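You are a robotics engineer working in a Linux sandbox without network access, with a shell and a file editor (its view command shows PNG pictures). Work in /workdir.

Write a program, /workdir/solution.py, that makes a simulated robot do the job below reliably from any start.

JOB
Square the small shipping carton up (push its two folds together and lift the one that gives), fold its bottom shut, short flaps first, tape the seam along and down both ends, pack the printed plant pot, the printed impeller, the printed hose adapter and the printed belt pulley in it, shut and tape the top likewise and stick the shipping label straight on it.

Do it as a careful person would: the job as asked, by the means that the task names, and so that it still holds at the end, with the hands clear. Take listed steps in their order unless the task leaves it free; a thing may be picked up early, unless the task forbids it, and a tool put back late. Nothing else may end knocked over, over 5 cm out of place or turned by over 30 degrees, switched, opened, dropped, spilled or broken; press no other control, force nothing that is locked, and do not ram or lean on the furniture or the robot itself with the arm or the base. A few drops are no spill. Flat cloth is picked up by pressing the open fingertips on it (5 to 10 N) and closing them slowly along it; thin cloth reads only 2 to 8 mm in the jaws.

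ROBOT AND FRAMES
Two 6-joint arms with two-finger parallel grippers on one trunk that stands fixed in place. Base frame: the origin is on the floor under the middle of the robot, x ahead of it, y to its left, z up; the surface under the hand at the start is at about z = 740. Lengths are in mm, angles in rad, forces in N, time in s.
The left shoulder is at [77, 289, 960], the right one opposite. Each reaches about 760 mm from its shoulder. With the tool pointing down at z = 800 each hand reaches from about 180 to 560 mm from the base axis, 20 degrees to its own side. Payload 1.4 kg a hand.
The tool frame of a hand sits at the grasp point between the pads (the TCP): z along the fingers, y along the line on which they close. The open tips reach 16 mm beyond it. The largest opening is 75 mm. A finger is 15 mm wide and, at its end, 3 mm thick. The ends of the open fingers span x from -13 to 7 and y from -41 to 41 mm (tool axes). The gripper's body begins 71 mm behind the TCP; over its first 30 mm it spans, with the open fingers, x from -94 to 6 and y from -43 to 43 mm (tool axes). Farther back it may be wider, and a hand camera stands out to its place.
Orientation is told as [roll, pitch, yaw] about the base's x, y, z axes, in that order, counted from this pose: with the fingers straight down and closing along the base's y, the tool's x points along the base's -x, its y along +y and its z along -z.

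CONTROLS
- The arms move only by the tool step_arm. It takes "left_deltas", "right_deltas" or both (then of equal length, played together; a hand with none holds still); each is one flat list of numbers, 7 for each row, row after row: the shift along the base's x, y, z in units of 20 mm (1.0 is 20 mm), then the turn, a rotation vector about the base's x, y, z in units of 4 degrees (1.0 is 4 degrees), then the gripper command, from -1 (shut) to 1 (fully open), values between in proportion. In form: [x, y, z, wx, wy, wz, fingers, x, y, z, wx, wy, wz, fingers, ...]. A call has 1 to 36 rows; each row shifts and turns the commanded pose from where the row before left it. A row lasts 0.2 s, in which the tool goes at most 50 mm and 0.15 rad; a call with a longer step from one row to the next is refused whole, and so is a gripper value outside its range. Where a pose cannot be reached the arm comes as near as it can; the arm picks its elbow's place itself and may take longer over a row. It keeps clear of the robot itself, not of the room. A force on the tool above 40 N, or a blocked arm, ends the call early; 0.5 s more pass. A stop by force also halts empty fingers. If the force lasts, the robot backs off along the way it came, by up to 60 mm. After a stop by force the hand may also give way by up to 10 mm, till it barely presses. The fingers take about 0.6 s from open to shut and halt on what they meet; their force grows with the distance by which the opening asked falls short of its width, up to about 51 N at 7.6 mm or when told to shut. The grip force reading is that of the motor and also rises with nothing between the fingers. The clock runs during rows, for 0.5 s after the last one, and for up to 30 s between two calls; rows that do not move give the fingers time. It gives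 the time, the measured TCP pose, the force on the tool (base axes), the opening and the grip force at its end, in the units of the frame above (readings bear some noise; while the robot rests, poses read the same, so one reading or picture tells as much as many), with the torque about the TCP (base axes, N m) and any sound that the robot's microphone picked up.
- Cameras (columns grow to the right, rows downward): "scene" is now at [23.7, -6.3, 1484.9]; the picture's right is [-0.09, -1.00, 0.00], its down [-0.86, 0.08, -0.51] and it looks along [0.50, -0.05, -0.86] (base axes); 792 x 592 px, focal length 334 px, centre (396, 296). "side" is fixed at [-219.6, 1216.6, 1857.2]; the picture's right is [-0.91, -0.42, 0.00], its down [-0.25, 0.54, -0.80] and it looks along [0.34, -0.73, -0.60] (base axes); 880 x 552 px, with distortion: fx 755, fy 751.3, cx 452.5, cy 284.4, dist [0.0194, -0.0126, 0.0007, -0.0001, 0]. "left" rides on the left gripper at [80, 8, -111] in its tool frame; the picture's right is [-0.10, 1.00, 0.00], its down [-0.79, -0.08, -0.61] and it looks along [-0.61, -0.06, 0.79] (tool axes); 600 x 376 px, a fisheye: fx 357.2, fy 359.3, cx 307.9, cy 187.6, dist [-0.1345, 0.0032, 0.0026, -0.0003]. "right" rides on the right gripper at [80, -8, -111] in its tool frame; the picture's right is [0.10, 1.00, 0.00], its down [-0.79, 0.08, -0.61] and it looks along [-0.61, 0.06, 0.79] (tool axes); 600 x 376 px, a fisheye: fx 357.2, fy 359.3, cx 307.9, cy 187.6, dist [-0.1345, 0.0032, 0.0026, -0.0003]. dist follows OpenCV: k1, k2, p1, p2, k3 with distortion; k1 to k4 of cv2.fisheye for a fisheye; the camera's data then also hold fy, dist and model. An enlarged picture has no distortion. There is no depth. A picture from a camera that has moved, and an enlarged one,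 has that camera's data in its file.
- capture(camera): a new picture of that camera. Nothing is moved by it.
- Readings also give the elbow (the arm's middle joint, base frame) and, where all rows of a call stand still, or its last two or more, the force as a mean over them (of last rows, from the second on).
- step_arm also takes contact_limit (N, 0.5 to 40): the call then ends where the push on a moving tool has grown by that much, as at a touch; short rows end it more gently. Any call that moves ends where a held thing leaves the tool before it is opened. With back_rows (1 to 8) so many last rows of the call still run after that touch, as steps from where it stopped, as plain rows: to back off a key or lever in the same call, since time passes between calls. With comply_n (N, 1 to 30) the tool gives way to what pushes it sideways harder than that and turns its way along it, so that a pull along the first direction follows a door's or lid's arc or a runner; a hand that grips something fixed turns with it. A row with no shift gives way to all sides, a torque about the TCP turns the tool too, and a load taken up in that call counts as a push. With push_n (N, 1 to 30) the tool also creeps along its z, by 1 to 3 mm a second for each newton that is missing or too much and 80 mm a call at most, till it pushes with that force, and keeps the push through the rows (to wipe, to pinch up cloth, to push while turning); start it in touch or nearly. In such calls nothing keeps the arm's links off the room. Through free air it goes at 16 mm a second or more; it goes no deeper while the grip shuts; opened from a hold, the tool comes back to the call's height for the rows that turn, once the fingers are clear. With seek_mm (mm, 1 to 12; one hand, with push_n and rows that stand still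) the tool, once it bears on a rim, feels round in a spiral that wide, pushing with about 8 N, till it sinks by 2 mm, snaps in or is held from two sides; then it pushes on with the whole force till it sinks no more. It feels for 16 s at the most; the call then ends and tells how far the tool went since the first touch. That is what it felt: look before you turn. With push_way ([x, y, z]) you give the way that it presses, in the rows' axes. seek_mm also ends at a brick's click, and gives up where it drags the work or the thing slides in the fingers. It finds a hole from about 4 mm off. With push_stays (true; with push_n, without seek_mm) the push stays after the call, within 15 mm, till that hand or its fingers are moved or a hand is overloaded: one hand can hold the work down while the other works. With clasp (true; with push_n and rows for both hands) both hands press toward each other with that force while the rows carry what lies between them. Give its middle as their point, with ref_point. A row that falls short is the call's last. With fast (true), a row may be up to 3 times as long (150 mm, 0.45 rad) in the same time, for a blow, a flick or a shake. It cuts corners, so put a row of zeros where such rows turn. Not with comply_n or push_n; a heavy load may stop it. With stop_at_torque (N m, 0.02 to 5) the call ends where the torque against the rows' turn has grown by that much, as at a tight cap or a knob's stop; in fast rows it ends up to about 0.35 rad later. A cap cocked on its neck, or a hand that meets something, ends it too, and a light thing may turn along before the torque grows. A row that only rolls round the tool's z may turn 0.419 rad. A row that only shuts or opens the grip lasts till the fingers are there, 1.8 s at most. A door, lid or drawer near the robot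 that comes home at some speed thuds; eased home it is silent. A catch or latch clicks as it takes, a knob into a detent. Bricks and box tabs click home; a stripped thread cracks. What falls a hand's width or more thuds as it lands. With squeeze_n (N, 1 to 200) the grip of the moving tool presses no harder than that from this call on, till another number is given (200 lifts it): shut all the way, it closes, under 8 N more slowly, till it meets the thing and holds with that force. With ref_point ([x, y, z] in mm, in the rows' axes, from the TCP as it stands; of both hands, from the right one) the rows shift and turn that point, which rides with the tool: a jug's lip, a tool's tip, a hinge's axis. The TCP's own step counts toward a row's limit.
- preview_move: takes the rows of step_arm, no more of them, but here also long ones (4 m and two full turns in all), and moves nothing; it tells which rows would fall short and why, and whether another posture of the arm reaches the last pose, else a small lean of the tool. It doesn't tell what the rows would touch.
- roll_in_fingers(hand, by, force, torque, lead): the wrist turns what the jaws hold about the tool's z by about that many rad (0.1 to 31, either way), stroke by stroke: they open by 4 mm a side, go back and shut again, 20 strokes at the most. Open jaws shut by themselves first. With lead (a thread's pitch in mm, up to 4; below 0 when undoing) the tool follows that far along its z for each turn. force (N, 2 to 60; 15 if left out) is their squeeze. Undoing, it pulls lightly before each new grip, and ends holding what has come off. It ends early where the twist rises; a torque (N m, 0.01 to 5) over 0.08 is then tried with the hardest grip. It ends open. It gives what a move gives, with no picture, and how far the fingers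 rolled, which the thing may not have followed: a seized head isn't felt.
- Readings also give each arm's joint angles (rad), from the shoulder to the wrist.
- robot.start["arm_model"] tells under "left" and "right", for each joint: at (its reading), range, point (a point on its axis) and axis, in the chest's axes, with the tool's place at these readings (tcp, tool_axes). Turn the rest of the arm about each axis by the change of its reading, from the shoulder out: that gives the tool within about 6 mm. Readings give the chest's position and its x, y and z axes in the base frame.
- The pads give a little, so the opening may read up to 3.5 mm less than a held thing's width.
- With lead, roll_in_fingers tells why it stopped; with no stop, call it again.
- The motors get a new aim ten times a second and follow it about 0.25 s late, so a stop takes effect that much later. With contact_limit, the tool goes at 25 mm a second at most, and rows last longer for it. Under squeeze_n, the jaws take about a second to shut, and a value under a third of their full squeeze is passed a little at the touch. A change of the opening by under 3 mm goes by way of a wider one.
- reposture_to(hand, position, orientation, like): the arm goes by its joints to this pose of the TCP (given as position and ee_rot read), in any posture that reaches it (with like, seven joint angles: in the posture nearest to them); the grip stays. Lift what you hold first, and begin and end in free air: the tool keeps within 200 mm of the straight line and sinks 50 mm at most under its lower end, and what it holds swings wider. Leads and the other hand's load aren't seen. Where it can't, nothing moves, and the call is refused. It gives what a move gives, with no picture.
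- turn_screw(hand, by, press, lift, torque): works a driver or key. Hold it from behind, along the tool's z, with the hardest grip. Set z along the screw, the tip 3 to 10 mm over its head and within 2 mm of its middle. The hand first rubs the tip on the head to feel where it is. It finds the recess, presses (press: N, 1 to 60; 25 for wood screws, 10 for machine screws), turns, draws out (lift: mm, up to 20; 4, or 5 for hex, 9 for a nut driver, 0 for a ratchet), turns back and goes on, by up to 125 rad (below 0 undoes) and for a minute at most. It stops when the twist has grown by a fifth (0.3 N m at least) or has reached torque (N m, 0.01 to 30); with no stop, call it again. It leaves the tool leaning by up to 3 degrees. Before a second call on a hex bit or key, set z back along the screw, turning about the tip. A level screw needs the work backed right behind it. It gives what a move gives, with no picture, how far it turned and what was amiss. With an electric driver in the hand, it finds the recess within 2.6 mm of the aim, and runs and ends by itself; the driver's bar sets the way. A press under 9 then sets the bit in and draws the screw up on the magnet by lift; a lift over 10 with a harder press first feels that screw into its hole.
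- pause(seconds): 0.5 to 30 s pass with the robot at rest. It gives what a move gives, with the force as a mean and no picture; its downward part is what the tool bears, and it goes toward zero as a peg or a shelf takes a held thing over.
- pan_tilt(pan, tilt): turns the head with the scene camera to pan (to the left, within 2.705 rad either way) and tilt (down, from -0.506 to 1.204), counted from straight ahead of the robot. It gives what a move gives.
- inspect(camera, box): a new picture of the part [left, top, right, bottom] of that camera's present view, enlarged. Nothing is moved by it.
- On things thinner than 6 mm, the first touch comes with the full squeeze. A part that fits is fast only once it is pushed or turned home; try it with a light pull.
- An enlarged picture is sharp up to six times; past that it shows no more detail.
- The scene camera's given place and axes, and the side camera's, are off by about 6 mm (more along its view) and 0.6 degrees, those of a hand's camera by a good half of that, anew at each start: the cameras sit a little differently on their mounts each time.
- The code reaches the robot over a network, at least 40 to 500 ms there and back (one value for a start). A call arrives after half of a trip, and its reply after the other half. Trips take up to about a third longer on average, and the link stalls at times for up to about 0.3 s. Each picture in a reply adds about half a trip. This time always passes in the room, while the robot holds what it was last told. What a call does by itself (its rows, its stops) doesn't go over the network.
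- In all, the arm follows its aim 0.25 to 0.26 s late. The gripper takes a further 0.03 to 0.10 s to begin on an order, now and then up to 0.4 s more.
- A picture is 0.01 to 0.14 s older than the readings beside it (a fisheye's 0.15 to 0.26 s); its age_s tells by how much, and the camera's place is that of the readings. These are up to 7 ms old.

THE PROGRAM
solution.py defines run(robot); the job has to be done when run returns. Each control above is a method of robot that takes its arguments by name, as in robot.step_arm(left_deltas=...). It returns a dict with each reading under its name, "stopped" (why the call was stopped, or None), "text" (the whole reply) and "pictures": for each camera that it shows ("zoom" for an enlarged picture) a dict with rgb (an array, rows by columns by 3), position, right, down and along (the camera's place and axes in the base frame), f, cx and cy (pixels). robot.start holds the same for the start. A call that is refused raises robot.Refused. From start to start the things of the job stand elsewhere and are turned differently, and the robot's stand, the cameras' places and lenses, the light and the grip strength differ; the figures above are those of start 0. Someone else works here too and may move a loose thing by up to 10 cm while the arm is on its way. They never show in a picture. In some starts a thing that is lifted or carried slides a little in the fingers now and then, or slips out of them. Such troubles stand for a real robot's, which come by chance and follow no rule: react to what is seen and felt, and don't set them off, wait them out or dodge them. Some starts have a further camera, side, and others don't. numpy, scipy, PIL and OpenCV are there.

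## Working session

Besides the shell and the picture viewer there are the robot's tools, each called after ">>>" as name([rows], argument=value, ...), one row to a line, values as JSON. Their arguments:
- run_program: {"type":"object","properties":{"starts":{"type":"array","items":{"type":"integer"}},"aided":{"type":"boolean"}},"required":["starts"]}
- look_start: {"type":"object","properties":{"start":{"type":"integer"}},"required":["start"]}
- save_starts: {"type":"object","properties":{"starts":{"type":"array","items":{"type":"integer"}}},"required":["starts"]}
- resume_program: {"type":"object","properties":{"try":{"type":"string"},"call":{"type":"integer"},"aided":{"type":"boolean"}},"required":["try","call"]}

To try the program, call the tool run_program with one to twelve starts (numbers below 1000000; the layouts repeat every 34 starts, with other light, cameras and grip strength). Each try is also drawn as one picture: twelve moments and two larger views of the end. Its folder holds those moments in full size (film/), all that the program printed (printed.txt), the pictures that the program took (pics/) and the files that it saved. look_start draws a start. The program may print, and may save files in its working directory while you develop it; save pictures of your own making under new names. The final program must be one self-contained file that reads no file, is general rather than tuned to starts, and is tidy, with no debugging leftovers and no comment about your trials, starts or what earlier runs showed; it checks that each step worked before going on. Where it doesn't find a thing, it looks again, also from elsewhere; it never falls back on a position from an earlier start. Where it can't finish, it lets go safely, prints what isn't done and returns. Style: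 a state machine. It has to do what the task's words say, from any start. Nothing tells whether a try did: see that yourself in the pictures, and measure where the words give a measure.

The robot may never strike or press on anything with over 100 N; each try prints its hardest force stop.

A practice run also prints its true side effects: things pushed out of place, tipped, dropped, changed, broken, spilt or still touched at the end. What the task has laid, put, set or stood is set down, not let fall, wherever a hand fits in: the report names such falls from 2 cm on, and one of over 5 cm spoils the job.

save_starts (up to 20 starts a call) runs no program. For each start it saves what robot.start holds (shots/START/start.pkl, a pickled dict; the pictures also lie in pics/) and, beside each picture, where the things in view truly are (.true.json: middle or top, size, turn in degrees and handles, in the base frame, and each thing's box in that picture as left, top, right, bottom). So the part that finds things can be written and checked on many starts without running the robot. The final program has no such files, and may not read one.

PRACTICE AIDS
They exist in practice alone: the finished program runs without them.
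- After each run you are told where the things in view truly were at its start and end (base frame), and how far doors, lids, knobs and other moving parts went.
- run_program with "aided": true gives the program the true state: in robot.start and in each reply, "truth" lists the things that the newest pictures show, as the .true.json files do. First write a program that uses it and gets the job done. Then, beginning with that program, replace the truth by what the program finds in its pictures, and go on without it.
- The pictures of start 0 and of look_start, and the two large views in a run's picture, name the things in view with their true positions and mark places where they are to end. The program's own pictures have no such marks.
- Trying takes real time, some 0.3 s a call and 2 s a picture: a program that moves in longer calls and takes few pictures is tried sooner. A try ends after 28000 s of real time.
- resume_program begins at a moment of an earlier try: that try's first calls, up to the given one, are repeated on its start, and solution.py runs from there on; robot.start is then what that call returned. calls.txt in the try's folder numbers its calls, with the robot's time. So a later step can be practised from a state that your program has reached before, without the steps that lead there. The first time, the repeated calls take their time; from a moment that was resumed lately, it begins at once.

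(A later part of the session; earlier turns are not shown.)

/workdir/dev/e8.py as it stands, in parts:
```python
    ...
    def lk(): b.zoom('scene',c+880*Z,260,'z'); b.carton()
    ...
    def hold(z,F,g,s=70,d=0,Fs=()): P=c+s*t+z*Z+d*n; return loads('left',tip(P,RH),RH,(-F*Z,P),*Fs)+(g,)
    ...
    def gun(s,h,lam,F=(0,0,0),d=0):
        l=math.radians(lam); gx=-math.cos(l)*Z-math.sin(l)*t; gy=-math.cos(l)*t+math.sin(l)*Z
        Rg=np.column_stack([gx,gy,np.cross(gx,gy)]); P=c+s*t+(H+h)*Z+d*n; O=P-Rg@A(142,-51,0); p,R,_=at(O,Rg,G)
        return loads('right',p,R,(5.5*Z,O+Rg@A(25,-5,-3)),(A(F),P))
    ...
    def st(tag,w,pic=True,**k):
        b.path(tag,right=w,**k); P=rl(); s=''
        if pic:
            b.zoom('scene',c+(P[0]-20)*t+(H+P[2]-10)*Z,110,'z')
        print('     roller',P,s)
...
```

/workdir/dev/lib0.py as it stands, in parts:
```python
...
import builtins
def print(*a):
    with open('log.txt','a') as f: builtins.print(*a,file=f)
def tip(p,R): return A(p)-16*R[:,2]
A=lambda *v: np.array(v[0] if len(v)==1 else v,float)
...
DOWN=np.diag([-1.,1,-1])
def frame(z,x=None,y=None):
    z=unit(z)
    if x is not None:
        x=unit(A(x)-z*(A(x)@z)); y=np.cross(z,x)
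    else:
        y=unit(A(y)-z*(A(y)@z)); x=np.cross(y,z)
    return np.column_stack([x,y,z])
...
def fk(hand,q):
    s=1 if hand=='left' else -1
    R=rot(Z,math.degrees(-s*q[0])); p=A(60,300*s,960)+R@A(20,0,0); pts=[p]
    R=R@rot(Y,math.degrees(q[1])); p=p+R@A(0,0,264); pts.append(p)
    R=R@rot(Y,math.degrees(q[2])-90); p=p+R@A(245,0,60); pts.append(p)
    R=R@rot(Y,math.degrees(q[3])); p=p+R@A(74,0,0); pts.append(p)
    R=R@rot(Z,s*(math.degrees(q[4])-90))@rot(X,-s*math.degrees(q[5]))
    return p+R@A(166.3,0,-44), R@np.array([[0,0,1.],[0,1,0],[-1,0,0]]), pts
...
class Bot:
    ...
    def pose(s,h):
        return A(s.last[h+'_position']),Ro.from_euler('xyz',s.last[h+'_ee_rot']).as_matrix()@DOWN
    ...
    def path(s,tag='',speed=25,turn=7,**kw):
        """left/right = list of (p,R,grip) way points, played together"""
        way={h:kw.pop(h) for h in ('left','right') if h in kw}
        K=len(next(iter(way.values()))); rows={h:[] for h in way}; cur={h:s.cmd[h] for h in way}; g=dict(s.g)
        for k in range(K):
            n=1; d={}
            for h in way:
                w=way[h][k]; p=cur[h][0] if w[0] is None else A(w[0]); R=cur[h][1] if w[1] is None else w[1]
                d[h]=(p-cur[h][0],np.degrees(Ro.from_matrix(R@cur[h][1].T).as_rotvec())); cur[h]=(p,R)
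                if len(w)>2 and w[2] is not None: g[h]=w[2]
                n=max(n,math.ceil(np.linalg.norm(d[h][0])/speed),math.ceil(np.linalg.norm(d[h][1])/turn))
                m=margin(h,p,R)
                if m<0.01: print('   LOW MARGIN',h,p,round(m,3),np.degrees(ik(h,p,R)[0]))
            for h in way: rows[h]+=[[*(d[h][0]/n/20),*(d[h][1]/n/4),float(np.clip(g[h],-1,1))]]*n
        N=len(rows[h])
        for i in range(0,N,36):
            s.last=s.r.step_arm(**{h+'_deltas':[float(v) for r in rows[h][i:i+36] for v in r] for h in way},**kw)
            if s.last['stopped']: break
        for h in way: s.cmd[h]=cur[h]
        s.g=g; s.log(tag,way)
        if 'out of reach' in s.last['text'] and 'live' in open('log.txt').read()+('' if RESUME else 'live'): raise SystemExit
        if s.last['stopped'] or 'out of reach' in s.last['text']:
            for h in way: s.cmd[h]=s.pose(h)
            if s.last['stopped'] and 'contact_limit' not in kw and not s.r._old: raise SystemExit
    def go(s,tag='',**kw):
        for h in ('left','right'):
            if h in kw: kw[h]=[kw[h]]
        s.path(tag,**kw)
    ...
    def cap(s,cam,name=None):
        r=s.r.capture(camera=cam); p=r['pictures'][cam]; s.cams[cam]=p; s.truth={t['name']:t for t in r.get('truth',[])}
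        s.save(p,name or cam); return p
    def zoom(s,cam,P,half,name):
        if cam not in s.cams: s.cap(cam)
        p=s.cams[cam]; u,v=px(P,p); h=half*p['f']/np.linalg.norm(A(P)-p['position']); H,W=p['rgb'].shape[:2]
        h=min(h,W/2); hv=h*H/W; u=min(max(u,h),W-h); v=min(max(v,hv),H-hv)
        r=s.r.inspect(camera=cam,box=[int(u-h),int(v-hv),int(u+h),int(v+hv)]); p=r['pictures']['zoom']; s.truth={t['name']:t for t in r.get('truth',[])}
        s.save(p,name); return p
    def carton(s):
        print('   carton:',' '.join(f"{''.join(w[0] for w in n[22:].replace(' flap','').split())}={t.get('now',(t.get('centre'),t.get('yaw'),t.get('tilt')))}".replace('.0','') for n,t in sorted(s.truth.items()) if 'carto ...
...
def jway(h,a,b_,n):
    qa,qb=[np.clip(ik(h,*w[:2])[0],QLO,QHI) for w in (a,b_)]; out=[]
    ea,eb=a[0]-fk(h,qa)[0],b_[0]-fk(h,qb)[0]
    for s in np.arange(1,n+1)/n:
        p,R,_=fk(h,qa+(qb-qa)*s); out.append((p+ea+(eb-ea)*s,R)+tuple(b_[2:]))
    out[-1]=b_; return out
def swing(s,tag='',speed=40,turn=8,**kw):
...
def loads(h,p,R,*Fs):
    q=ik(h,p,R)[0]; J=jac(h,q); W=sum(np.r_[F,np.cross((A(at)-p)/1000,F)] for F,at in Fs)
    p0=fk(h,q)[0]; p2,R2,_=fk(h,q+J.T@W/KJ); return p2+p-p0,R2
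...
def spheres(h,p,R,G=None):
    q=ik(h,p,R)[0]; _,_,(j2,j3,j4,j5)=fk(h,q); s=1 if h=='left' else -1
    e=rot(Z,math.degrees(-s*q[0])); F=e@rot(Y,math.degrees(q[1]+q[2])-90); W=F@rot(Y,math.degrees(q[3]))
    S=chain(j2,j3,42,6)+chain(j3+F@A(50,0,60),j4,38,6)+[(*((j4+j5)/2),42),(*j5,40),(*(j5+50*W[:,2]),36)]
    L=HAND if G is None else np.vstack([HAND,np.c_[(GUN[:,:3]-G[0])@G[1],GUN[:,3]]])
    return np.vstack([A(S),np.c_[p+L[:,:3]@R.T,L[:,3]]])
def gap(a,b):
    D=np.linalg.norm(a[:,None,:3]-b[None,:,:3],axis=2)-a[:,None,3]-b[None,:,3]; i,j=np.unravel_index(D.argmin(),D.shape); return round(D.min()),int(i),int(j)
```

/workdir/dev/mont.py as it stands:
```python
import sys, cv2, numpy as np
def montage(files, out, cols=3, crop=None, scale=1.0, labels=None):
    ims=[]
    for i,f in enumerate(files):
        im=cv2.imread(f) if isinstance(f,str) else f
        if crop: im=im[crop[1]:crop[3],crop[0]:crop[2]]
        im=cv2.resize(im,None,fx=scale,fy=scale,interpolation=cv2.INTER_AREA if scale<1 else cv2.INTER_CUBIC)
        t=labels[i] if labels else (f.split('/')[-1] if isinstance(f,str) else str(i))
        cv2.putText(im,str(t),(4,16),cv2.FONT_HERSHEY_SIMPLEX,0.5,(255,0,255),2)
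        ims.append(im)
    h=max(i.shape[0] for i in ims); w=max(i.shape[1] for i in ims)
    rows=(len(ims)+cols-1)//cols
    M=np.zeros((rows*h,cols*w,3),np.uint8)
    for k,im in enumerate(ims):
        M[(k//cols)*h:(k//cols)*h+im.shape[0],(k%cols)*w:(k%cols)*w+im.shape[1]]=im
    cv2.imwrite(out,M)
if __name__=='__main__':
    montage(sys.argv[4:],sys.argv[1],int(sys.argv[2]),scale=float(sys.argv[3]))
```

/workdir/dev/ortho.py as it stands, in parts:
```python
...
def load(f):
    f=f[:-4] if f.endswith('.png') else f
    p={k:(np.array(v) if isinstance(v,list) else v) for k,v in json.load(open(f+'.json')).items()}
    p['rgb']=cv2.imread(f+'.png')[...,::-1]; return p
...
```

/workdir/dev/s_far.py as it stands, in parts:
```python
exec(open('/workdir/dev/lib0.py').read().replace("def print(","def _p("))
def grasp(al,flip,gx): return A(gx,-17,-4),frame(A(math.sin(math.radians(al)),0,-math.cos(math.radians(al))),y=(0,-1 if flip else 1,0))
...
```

```bash
cd /workdir; python3 - <<'E'
s=open('dev/lib0.py').read()
s=s.replace("        N=len(rows[h])\n","""        N=len(rows[h])
        if not s.r._old:
            P={k:s.pose(k) for k in s.cmd}; worst=(999,)
            for i in range(N):
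                for k in way: r=A(rows[k][i]); P[k]=(P[k][0]+20*r[:3],Ro.from_rotvec(np.radians(4*r[3:6])).as_matrix()@P[k][1])
                worst=min(worst,gap(spheres('left',*P['left']),spheres('right',*P['right'],getattr(s,'G',None)))+(i,N))
            if worst[0]<25: print('   GAP',worst)
""")
open('dev/lib0.py','w').write(s)
E
cp dev/e8base.py dev/e8.py; cat >> dev/e8.py <<'E'
    b.G=G; F=6.5
    g=lambda s,h,lam,F=0*Z: gun(s,h,lam,F,d=-5)
    st('near',[g(-145,-48,-15)],pic=False)
    b.go('press',right=g(-124,-48,-15,F*t),left=hold(H+2,20,.15,Fs=[(-4*t,c+70*t+H*Z)]),speed=5)
    st('roll',[g(-124,-16,-15,F*t)],speed=5,pic=False)
    b.go('off',right=g(-134,-16,-15),left=hold(H+2,20,.15),speed=6)
    st('hop',[g(-134,20,-15),g(-103,20,-15),g(-103,7,-15)],speed=8,pic=False)
    st('press',[g(-103,7,-15,-F*Z)],speed=5)
    st('roll',[g(-40,7,-15,-F*Z)],speed=6)
    b.path('let go',left=[hold(H+2,0,.15),hold(H+70,0,.15,110)],speed=10); lk()
    b.swing('park',left=(A(330,430,1000),frame(A(.3,0,-1),x=-X)))
    st('unload',[g(-40,7,-15),g(-40,25,-15)],speed=6); b.carton()
    st('roll',[g(-35,7,-15),g(-35,7,-15,-F*Z),g(30,7,0,-F*Z),g(98,7,15,-F*Z)],speed=6); b.carton()
    st('tilt',[g(98,7,15),g(100,25,15),g(135,20,50),g(140,-12,50)],speed=8)
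    w=-Y; RF=frame(-math.cos(math.radians(50))*Z+math.sin(math.radians(50))*w,x=-w)
    def far(back,F=0,Ft=0): P=c+60*t+55*n+H*Z; return loads('left',tip(P,RF)-back*RF[:,2],RF,(-F*Z+Ft*t,P))+(-1,)
    b.swing('over',left=[far(150)]); b.go('down',left=far(20)); b.go('hold',left=far(0,13),speed=8)
    b.go('press',right=g(124,-14,50,-F*t),left=far(0,13,3),speed=5)
    st('roll',[g(124,-55,50,-F*t)],speed=5); b.carton()
    b.go('off',right=g(140,-50,50),left=far(0,13),speed=6)
    b.path('up',left=[far(0),far(150)],speed=15); b.swing('park',left=(A(330,430,1000),frame(A(.3,0,-1),x=-X)))
    st('cut',[g(150,-20,50),g(160,60,30)],speed=10,pic=False)
    b.swing('away',right=g(-180,60,-15)); lk(); b.cap('side'); b.zoom('side',c+880*Z,160,'z')
E
./mk e8 027 129 | grep -E -A1 "MARGIN|GAP|margin"
```

```text
   GAP (18, 4, 19, 5, 6)
#150 [324] down 
   GAP (9, 4, 19, 10, 11)
#151 [327] hold 
   GAP (13, 4, 19, 0, 12)
#152 [330] press 
```

>>> resume_program(try="027_start8", call=129, aided=true)

```text
start 8: the program ran to its end; ended at 333 s after 22 calls; force stops 0; side effects: order box back bottom is still touched; order gun is still touched; picture: runs/031_start8/film.png
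truly, at the start (base frame, mm): small shipping carton middle [424.0, -26.0, 742.0], turned -79.0 degrees; printed plant pot middle [364.0, 359.0, 764.0], turned -7.0 degrees; small shipping carton inside top [380.0, -34.0, 818.0], turned -79.0 degrees; printed impeller middle [611.0, 130.0, 753.0], turned 91.0 degrees; printed hose adapter middle [311.0, -262.0, 759.0], turned 70.0 degrees; printed belt pulley middle [319.0, -412.0, 751.0], turned -21.0 degrees; shipping label middle [567.0, 278.0, 815.0], turned -43.0 degrees; small shipping carton back bottom flap middle [365.0, -190.0, 751.0], turned to 0.0 degrees (shut 90.0, open 0.0); cooling duct middle [355.0, 482.0, 750.0], turned -90.0 degrees; steel thumb nut middle [350.0, 600.0, 749.0], turned -90.0 degrees; small shipping carton back wall middle [452.0, -173.0, 751.0], turned to 178.0 degrees (shut 90.0, open 0.0); silicone heater cover middle [440.0, 470.0, 751.0], turned -90.0 degrees; small shipping carton front bottom flap middle [337.0, -43.0, 742.0], turned to 0.0 degrees (shut 90.0, open 0.0); small shipping carton left bottom flap middle [334.0, -7.0, 748.0], turned to 0.0 degrees (shut 90.0, open 0.0); clogged nozzle middle [520.0, 484.0, 764.0], turned -90.0 degrees; small shipping carton back top flap middle [539.0, -157.0, 751.0], turned to 0.0 degrees (shut 90.0, open 0.0)
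truly, at the end (base frame, mm): small shipping carton middle [385.0, -108.0, 866.0], turned -60.0 degrees; printed plant pot middle [364.0, 359.0, 764.0], turned -7.0 degrees; small shipping carton inside top [452.0, -70.0, 911.0], turned -60.0 degrees; printed impeller middle [611.0, 130.0, 753.0], turned 91.0 degrees; printed hose adapter middle [311.0, -262.0, 759.0], turned 70.0 degrees; printed belt pulley middle [319.0, -412.0, 751.0], turned -21.0 degrees; shipping label middle [567.0, 278.0, 815.0], turned -43.0 degrees; red tape gun middle [343.0, 118.0, 1041.0], turned -60.0 degrees; small shipping carton left bottom flap middle [415.0, -8.0, 907.0], turned to 99.1 degrees (shut 90.0, open 0.0); small shipping carton left wall middle [397.0, 25.0, 866.0], turned to 88.6 degrees (shut 90.0, open 0.0); small shipping carton back bottom flap middle [487.0, -54.0, 917.0], turned to 90.6 degrees (shut 90.0, open 0.0); small shipping carton back wall middle [520.0, -35.0, 866.0], turned to 91.4 degrees (shut 90.0, open 0.0); small shipping carton front bottom flap middle [418.0, -89.0, 917.0], turned to 90.7 degrees (shut 90.0, open 0.0); small shipping carton left top flap middle [397.0, 25.0, 782.0], turned to -0.0 degrees (shut 90.0, open 0.0); small shipping carton right bottom flap middle [490.0, -136.0, 909.0], turned to 96.8 degrees (shut 90.0, open 0.0); small shipping carton back top flap middle [520.0, -35.0, 778.0], turned to -0.0 degrees (shut 90.0, open 0.0)
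truly, parts that move: small shipping carton back bottom flap turns from 90 (shut) to 0 (open) degrees: 0 at the start, 0 to 90.6 on the way, 90.6 at the end; small shipping carton back wall turns from 90 (shut) to 0 (open) degrees: 178 at the start, 91.4 to 178 on the way, 91.4 at the end; small shipping carton front bottom flap turns from 90 (shut) to 0 (open) degrees: 0 at the start, 0 to 90.9 on the way, 90.7 at the end; small shipping carton left bottom flap turns from 90 (shut) to 0 (open) degrees: 0 at the start, 0 to 103.3 on the way, 99.1 at the end; small shipping carton back top flap turns from 90 (shut) to 0 (open) degrees: 0 at the start, -1.1 to 0.1 on the way, -0 at the end; small shipping carton left wall turns from 90 (shut) to 0 (open) degrees: 88.5 at the start, 88.5 to 88.6 on the way, 88.6 at the end; small shipping carton left top flap turns from 90 (shut) to 0 (open) degrees: -0 at the start, -0 to -0 on the way, -0 at the end; small shipping carton right bottom flap turns from 90 (shut) to 0 (open) degrees: 96.8 at the start, 96.8 to 96.8 on the way, 96.8 at the end
```

```bash
cd /workdir; ./lt; ./lg 100 | grep carton: | sed -E 's/ (l|r|b|f)(w|t)=[-0-9.]+//g'; cd runs/031_start8; python3 ../../dev/mont.py ../../view/a.png 4 0.5 $(ls [0-9]*.png | tail -10)
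```

```text
runs/031_start8 21:52:06==== live from call 129
#130 near e -2,1,-41 F -3,0,-5 roller [-147.8    2.8  -44.5] 
#131 press e 36,-14,68 F -1,4,20 e 25,-40,-17 F 7,-6,-1 ! heard: rip
#132 roll e 25,-40,-23 F 10,-8,-6 ! heard: rip roller [-123.6    0.5  -14.2] 
#133 off e 50,-34,70 F 1,1,20 e -3,3,-37 F -2,0,-9
#134 hop e 0,0,-37 F 3,0,-2 roller [-106.     2.8   17. ] 
#135 press e 0,3,0 F -9,0,-3 ! heard: rip roller [-106.3   -2.     5.2] 
#137 roll e 5,0,5 F 5,-1,4 ! heard: rip, rip roller [-51.7   2.9   6.5] 
#139 let e 1,0,-5 F 1,-1,-2
#141 park e 2,1,-1 F 5,2,2
#142 unload e 1,0,-46 F 0,1,-5 roller [-42.4   5.5  29.7] 
#145 roll e 6,-1,13 F -2,-2,0 ! heard: rip, rip, rip roller [94.4  2.9 10.1] 
#147 tilt e 3,4,-24 F 1,1,0 roller [142.6   2.6  -6.3] 
#149 over e 1,2,0 F -12,-1,-6 GAP (14, 20, 40, 5, 6)
#150 down e 1,1,5 F 5,1,2 GAP (-2, 4, 19, 10, 11)
#151 hold e 28,-15,70 F 4,-1,4 ! left hand out of reach, approached as far as the arm can: row 4 (row 4: the arm would meet the other arm; short by 8.0 mm and 0.017 rad)ABORTED
   carton: =([384, -109, 866], -60, 90) bb=90.6 fb=90.8 lb=102.4 rb=96.8
   carton: =([384, -109, 866], -60, 90) bb=90.6 fb=90.8 lb=100.6 rb=96.8
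   carton: =([385, -108, 866], -60, 90) bb=90.6 fb=90.7 lb=99.3 rb=96.8
```

View /workdir/view/a.png

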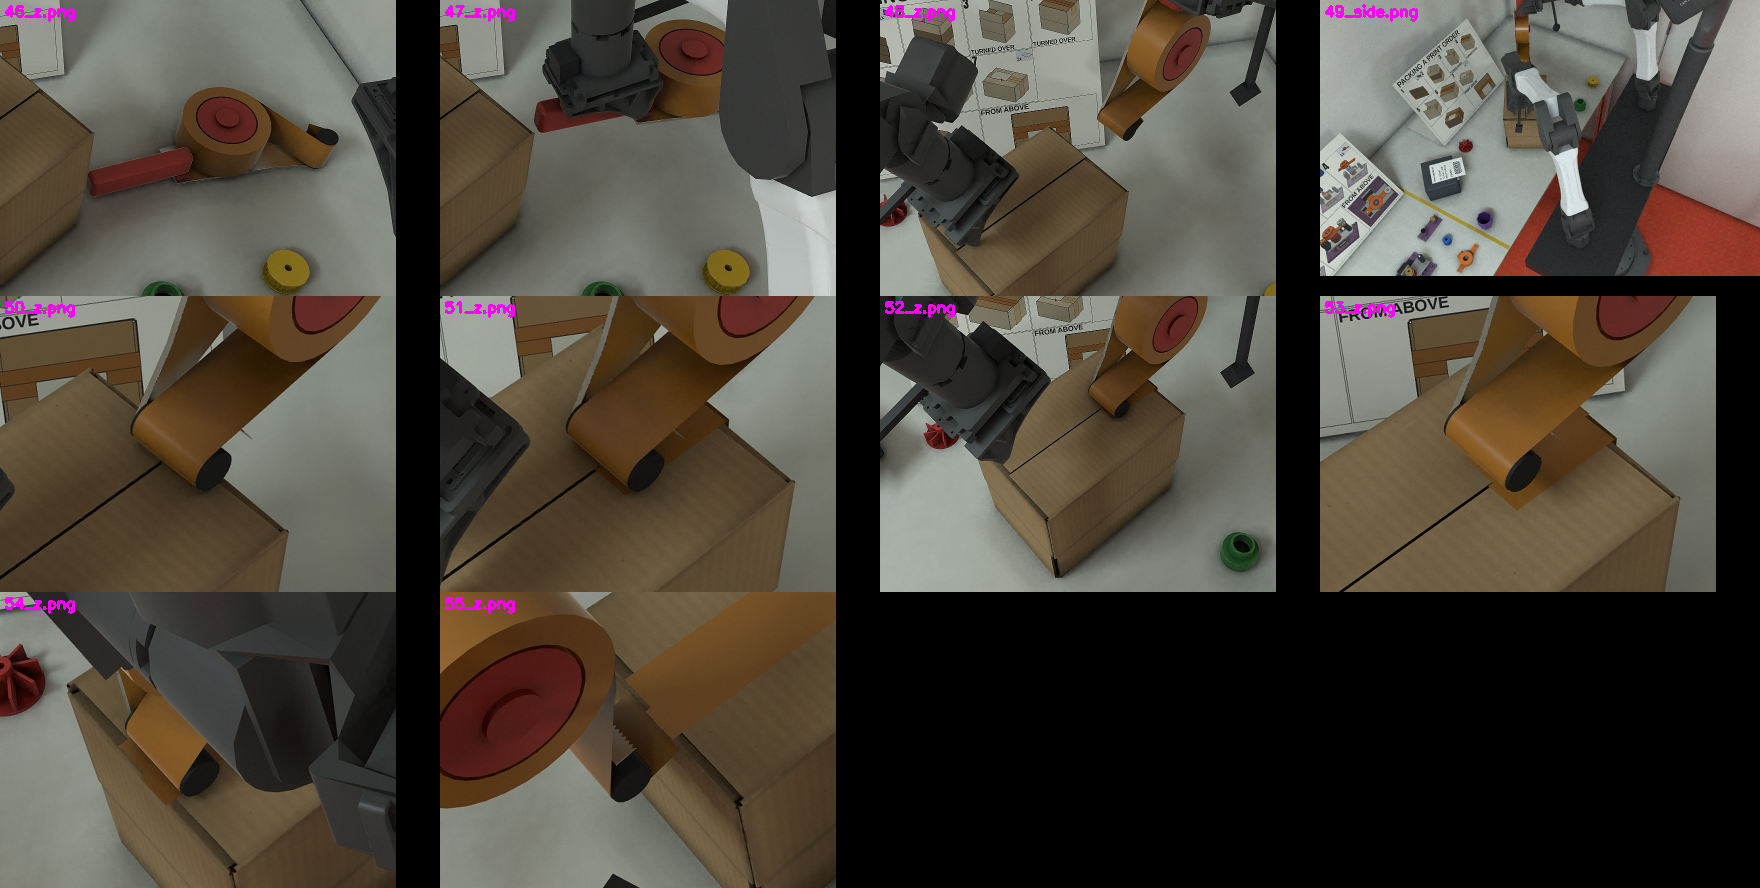

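```bash
cd /workdir; cat > dev/prev.py <<'E'
def run(robot):
    b=Bot(robot); rng=np.random.default_rng(int(robot.start['time_s']*10)); out=[]
    b.swing('park',left=(A(300,380,1000),DOWN),right=(A(300,-380,1000),DOWN))
    def rows(h,w):
        cur=b.cmd[h]; r=[]
        for p,R in jway(h,cur,w,12): r+=[*((p-cur[0])/20),*(np.degrees(Ro.from_matrix(R@cur[1].T).as_rotvec())/4),0]; cur=(p,R)
        return [float(x) for x in r]
    import pickle
    while len(out)<260:
        W={}
        for h,s in (('left',1),('right',-1)):
            while True:
                q=rng.uniform(A(-.2,-.3,.6,-1.4,.4,-1.9),A(1.5,1.2,2.8,1.4,2.7,1.9)); p,R,_=fk(h,q)
                if 150<p[0]<560 and 790<p[2]<1150 and abs(p[1])<260 and R[2,2]<.25: break
            W[h]=(p,R)
        g=gap(spheres('left',*W['left']),spheres('right',*W['right']))[0]
        if not -15<g<45: continue
        J={h:jway(h,b.cmd[h],W[h],12) for h in W}
        if min(gap(spheres('left',*l),spheres('right',*r))[0] for l,r in zip(J['left'][:-1],J['right'][:-1]))<g+8: continue
        r=robot.preview_move(left_deltas=rows('left',W['left']),right_deltas=rows('right',W['right']))
        out.append((W,g,r['text']))
        if len(out)<4: print(list(r),r['text'])
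    pickle.dump(out,open('prev.pkl','wb'))
E
NODRY=1 ./mk prev
```

```text
None
21:52:42
```

>>> run_program(starts=[8], aided=true)

```text
start 8: the program ran to its end; ended at 74 s after 261 calls; force stops 0; side effects: none; picture: runs/032_start8/film.png
truly, at the start (base frame, mm): small shipping carton middle [424.0, -26.0, 742.0], turned -79.0 degrees; printed plant pot middle [364.0, 359.0, 764.0], turned -7.0 degrees; small shipping carton inside top [380.0, -34.0, 818.0], turned -79.0 degrees; printed impeller middle [611.0, 130.0, 753.0], turned 91.0 degrees; printed hose adapter middle [311.0, -262.0, 759.0], turned 70.0 degrees; printed belt pulley middle [319.0, -412.0, 751.0], turned -21.0 degrees; shipping label middle [567.0, 278.0, 815.0], turned -43.0 degrees; small shipping carton back bottom flap middle [365.0, -190.0, 751.0], turned to 0.0 degrees (shut 90.0, open 0.0); cooling duct middle [355.0, 482.0, 750.0], turned -90.0 degrees; steel thumb nut middle [350.0, 600.0, 749.0], turned -90.0 degrees; small shipping carton back wall middle [452.0, -173.0, 751.0], turned to 178.0 degrees (shut 90.0, open 0.0); silicone heater cover middle [440.0, 470.0, 751.0], turned -90.0 degrees; small shipping carton front bottom flap middle [337.0, -43.0, 742.0], turned to 0.0 degrees (shut 90.0, open 0.0); small shipping carton left bottom flap middle [334.0, -7.0, 748.0], turned to 0.0 degrees (shut 90.0, open 0.0); clogged nozzle middle [520.0, 484.0, 764.0], turned -90.0 degrees; small shipping carton back top flap middle [539.0, -157.0, 751.0], turned to 0.0 degrees (shut 90.0, open 0.0)
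truly, at the end (base frame, mm): small shipping carton middle [424.0, -26.0, 742.0], turned -79.0 degrees; printed plant pot middle [364.0, 359.0, 764.0], turned -7.0 degrees; small shipping carton inside top [380.0, -34.0, 818.0], turned -79.0 degrees; printed impeller middle [611.0, 130.0, 753.0], turned 91.0 degrees; printed hose adapter middle [311.0, -262.0, 759.0], turned 70.0 degrees; printed belt pulley middle [319.0, -412.0, 751.0], turned -21.0 degrees; shipping label middle [567.0, 278.0, 815.0], turned -43.0 degrees; cooling duct middle [355.0, 482.0, 750.0], turned -90.0 degrees; silicone heater cover middle [440.0, 470.0, 751.0], turned -90.0 degrees; small shipping carton back bottom flap middle [365.0, -190.0, 751.0], turned to 0.0 degrees (shut 90.0, open 0.0); new nozzle middle [520.0, 436.0, 764.0], turned -90.0 degrees; clogged nozzle middle [520.0, 484.0, 764.0], turned -90.0 degrees; steel thumb nut middle [350.0, 600.0, 749.0], turned -90.0 degrees; small shipping carton back wall middle [452.0, -173.0, 751.0], turned to 178.0 degrees (shut 90.0, open 0.0); red tape gun middle [555.0, -354.0, 769.0], turned -5.0 degrees; label feeder middle [585.0, 297.0, 777.0], turned -43.0 degrees
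truly, parts that move: small shipping carton back bottom flap turns from 90 (shut) to 0 (open) degrees: 0 at the start, 0 to 0 on the way, 0 at the end; small shipping carton back wall turns from 90 (shut) to 0 (open) degrees: 178 at the start, 178 to 178 on the way, 178 at the end; small shipping carton front bottom flap turns from 90 (shut) to 0 (open) degrees: 0 at the start, 0 to 0 on the way, 0 at the end; small shipping carton left bottom flap turns from 90 (shut) to 0 (open) degrees: 0 at the start, 0 to 0 on the way, 0 at the end; small shipping carton back top flap turns from 90 (shut) to 0 (open) degrees: 0 at the start, 0 to 0 on the way, 0 at the end
```

```bash
cd /workdir; ./lg 20; python3 - <<'E'
exec(open('dev/lib0.py').read().replace("def print(","def _p("))
import pickle,re,collections
D=pickle.load(open('runs/032_start8/prev.pkl','rb'))
print(collections.Counter(re.sub(r'[-\d.]+','#',t)[:150] for W,g,t in D).most_common(6))
for lo in range(-15,45,5):
    L=[('other arm' in t) for W,g,t in D if lo<=g<lo+5]; print(lo,sum(L),len(L))
print(sorted([gap(spheres('left',*W['left']),spheres('right',*W['right'])) for W,g,t in D if 'other arm' in t])[-25:])
E
```

```text
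runs/032_start8 21:55:08
#1 [2] park | l 302,382,1000 e 2,2,0 r 0,0,0 F 6,4,4 w75.0 | r 302,-381,999 e 2,-1,-1 r 0,0,0 F 6,0,4 w75.0 
['stopped', 'text', 'left hand would fall short', 'right hand would fall short', 'truth', 'pictures'] left hand would fall short: row 9, 10, 11, 12 (row 9: the arm would meet the robot's body; short by 3.0 mm and 0.052 rad; no clear posture reaches the last po
right hand would fall short: row 12 (row 12: the arm would meet the other arm; short by 25.0 mm and 0.052 rad; another posture of the arm reaches the last pose)
['stopped', 'text', 'left hand would fall short', 'right hand would fall short', 'truth', 'pictures'] left hand would fall short: row 9, 12 (row 9: the arm would meet the other arm; short by 11.0 mm and 0.035 rad; another posture of the arm reaches the last po
right hand would fall short: row 9 (row 9: the arm would meet the other arm; short by 10.0 mm and 0.035 rad; another posture of the arm reaches the last pose)
['stopped', 'text', 'every row is in reach', 'truth', 'pictures'] every row is in reach
[('every row is in reach', 144), ('left hand would fall short: row # (row #: the arm would meet the other arm; short by # mm and # rad; another posture of the arm reaches the last pose)', 65), ('left hand would fall short: row #, # (row #: the arm would meet the other arm; short by # mm and # rad; another posture of the arm reaches the last po', 12), ('right hand would fall short: row # (row #: the arm would meet the other arm; short by # mm and # rad; another posture of the arm reaches the last pose', 10), ("right hand would fall short: row # (row #: the arm would meet the robot's body; short by # mm and # rad; no clear posture reaches the last pose from h", 5), ('right hand would fall short: row #, # (row #: the arm would meet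 the other arm; short by # mm and # rad; another posture of the arm reaches the last p', 5)]
-15 4 11
-10 17 21
-5 15 20
0 19 27
5 13 23
10 11 29
15 5 21
20 7 24
25 4 17
30 2 27
35 4 26
40 1 14
[(13, 18, 14), (14, 10, 18), (15, 5, 32), (15, 14, 11), (15, 31, 4), (16, 11, 22), (19, 30, 14), (20, 8, 32), (20, 32, 14), (21, 12, 6), (21, 22, 6), (22, 14, 12), (23, 7, 32), (23, 11, 32), (27, 18, 14), (29, 8, 32), (29, 9, 18), (29, 9, 32), (33, 7, 14), (34, 7, 14), (36, 6, 8), (37, 5, 14), (37, 14, 32), (39, 32, 14), (42, 11, 32)]
```

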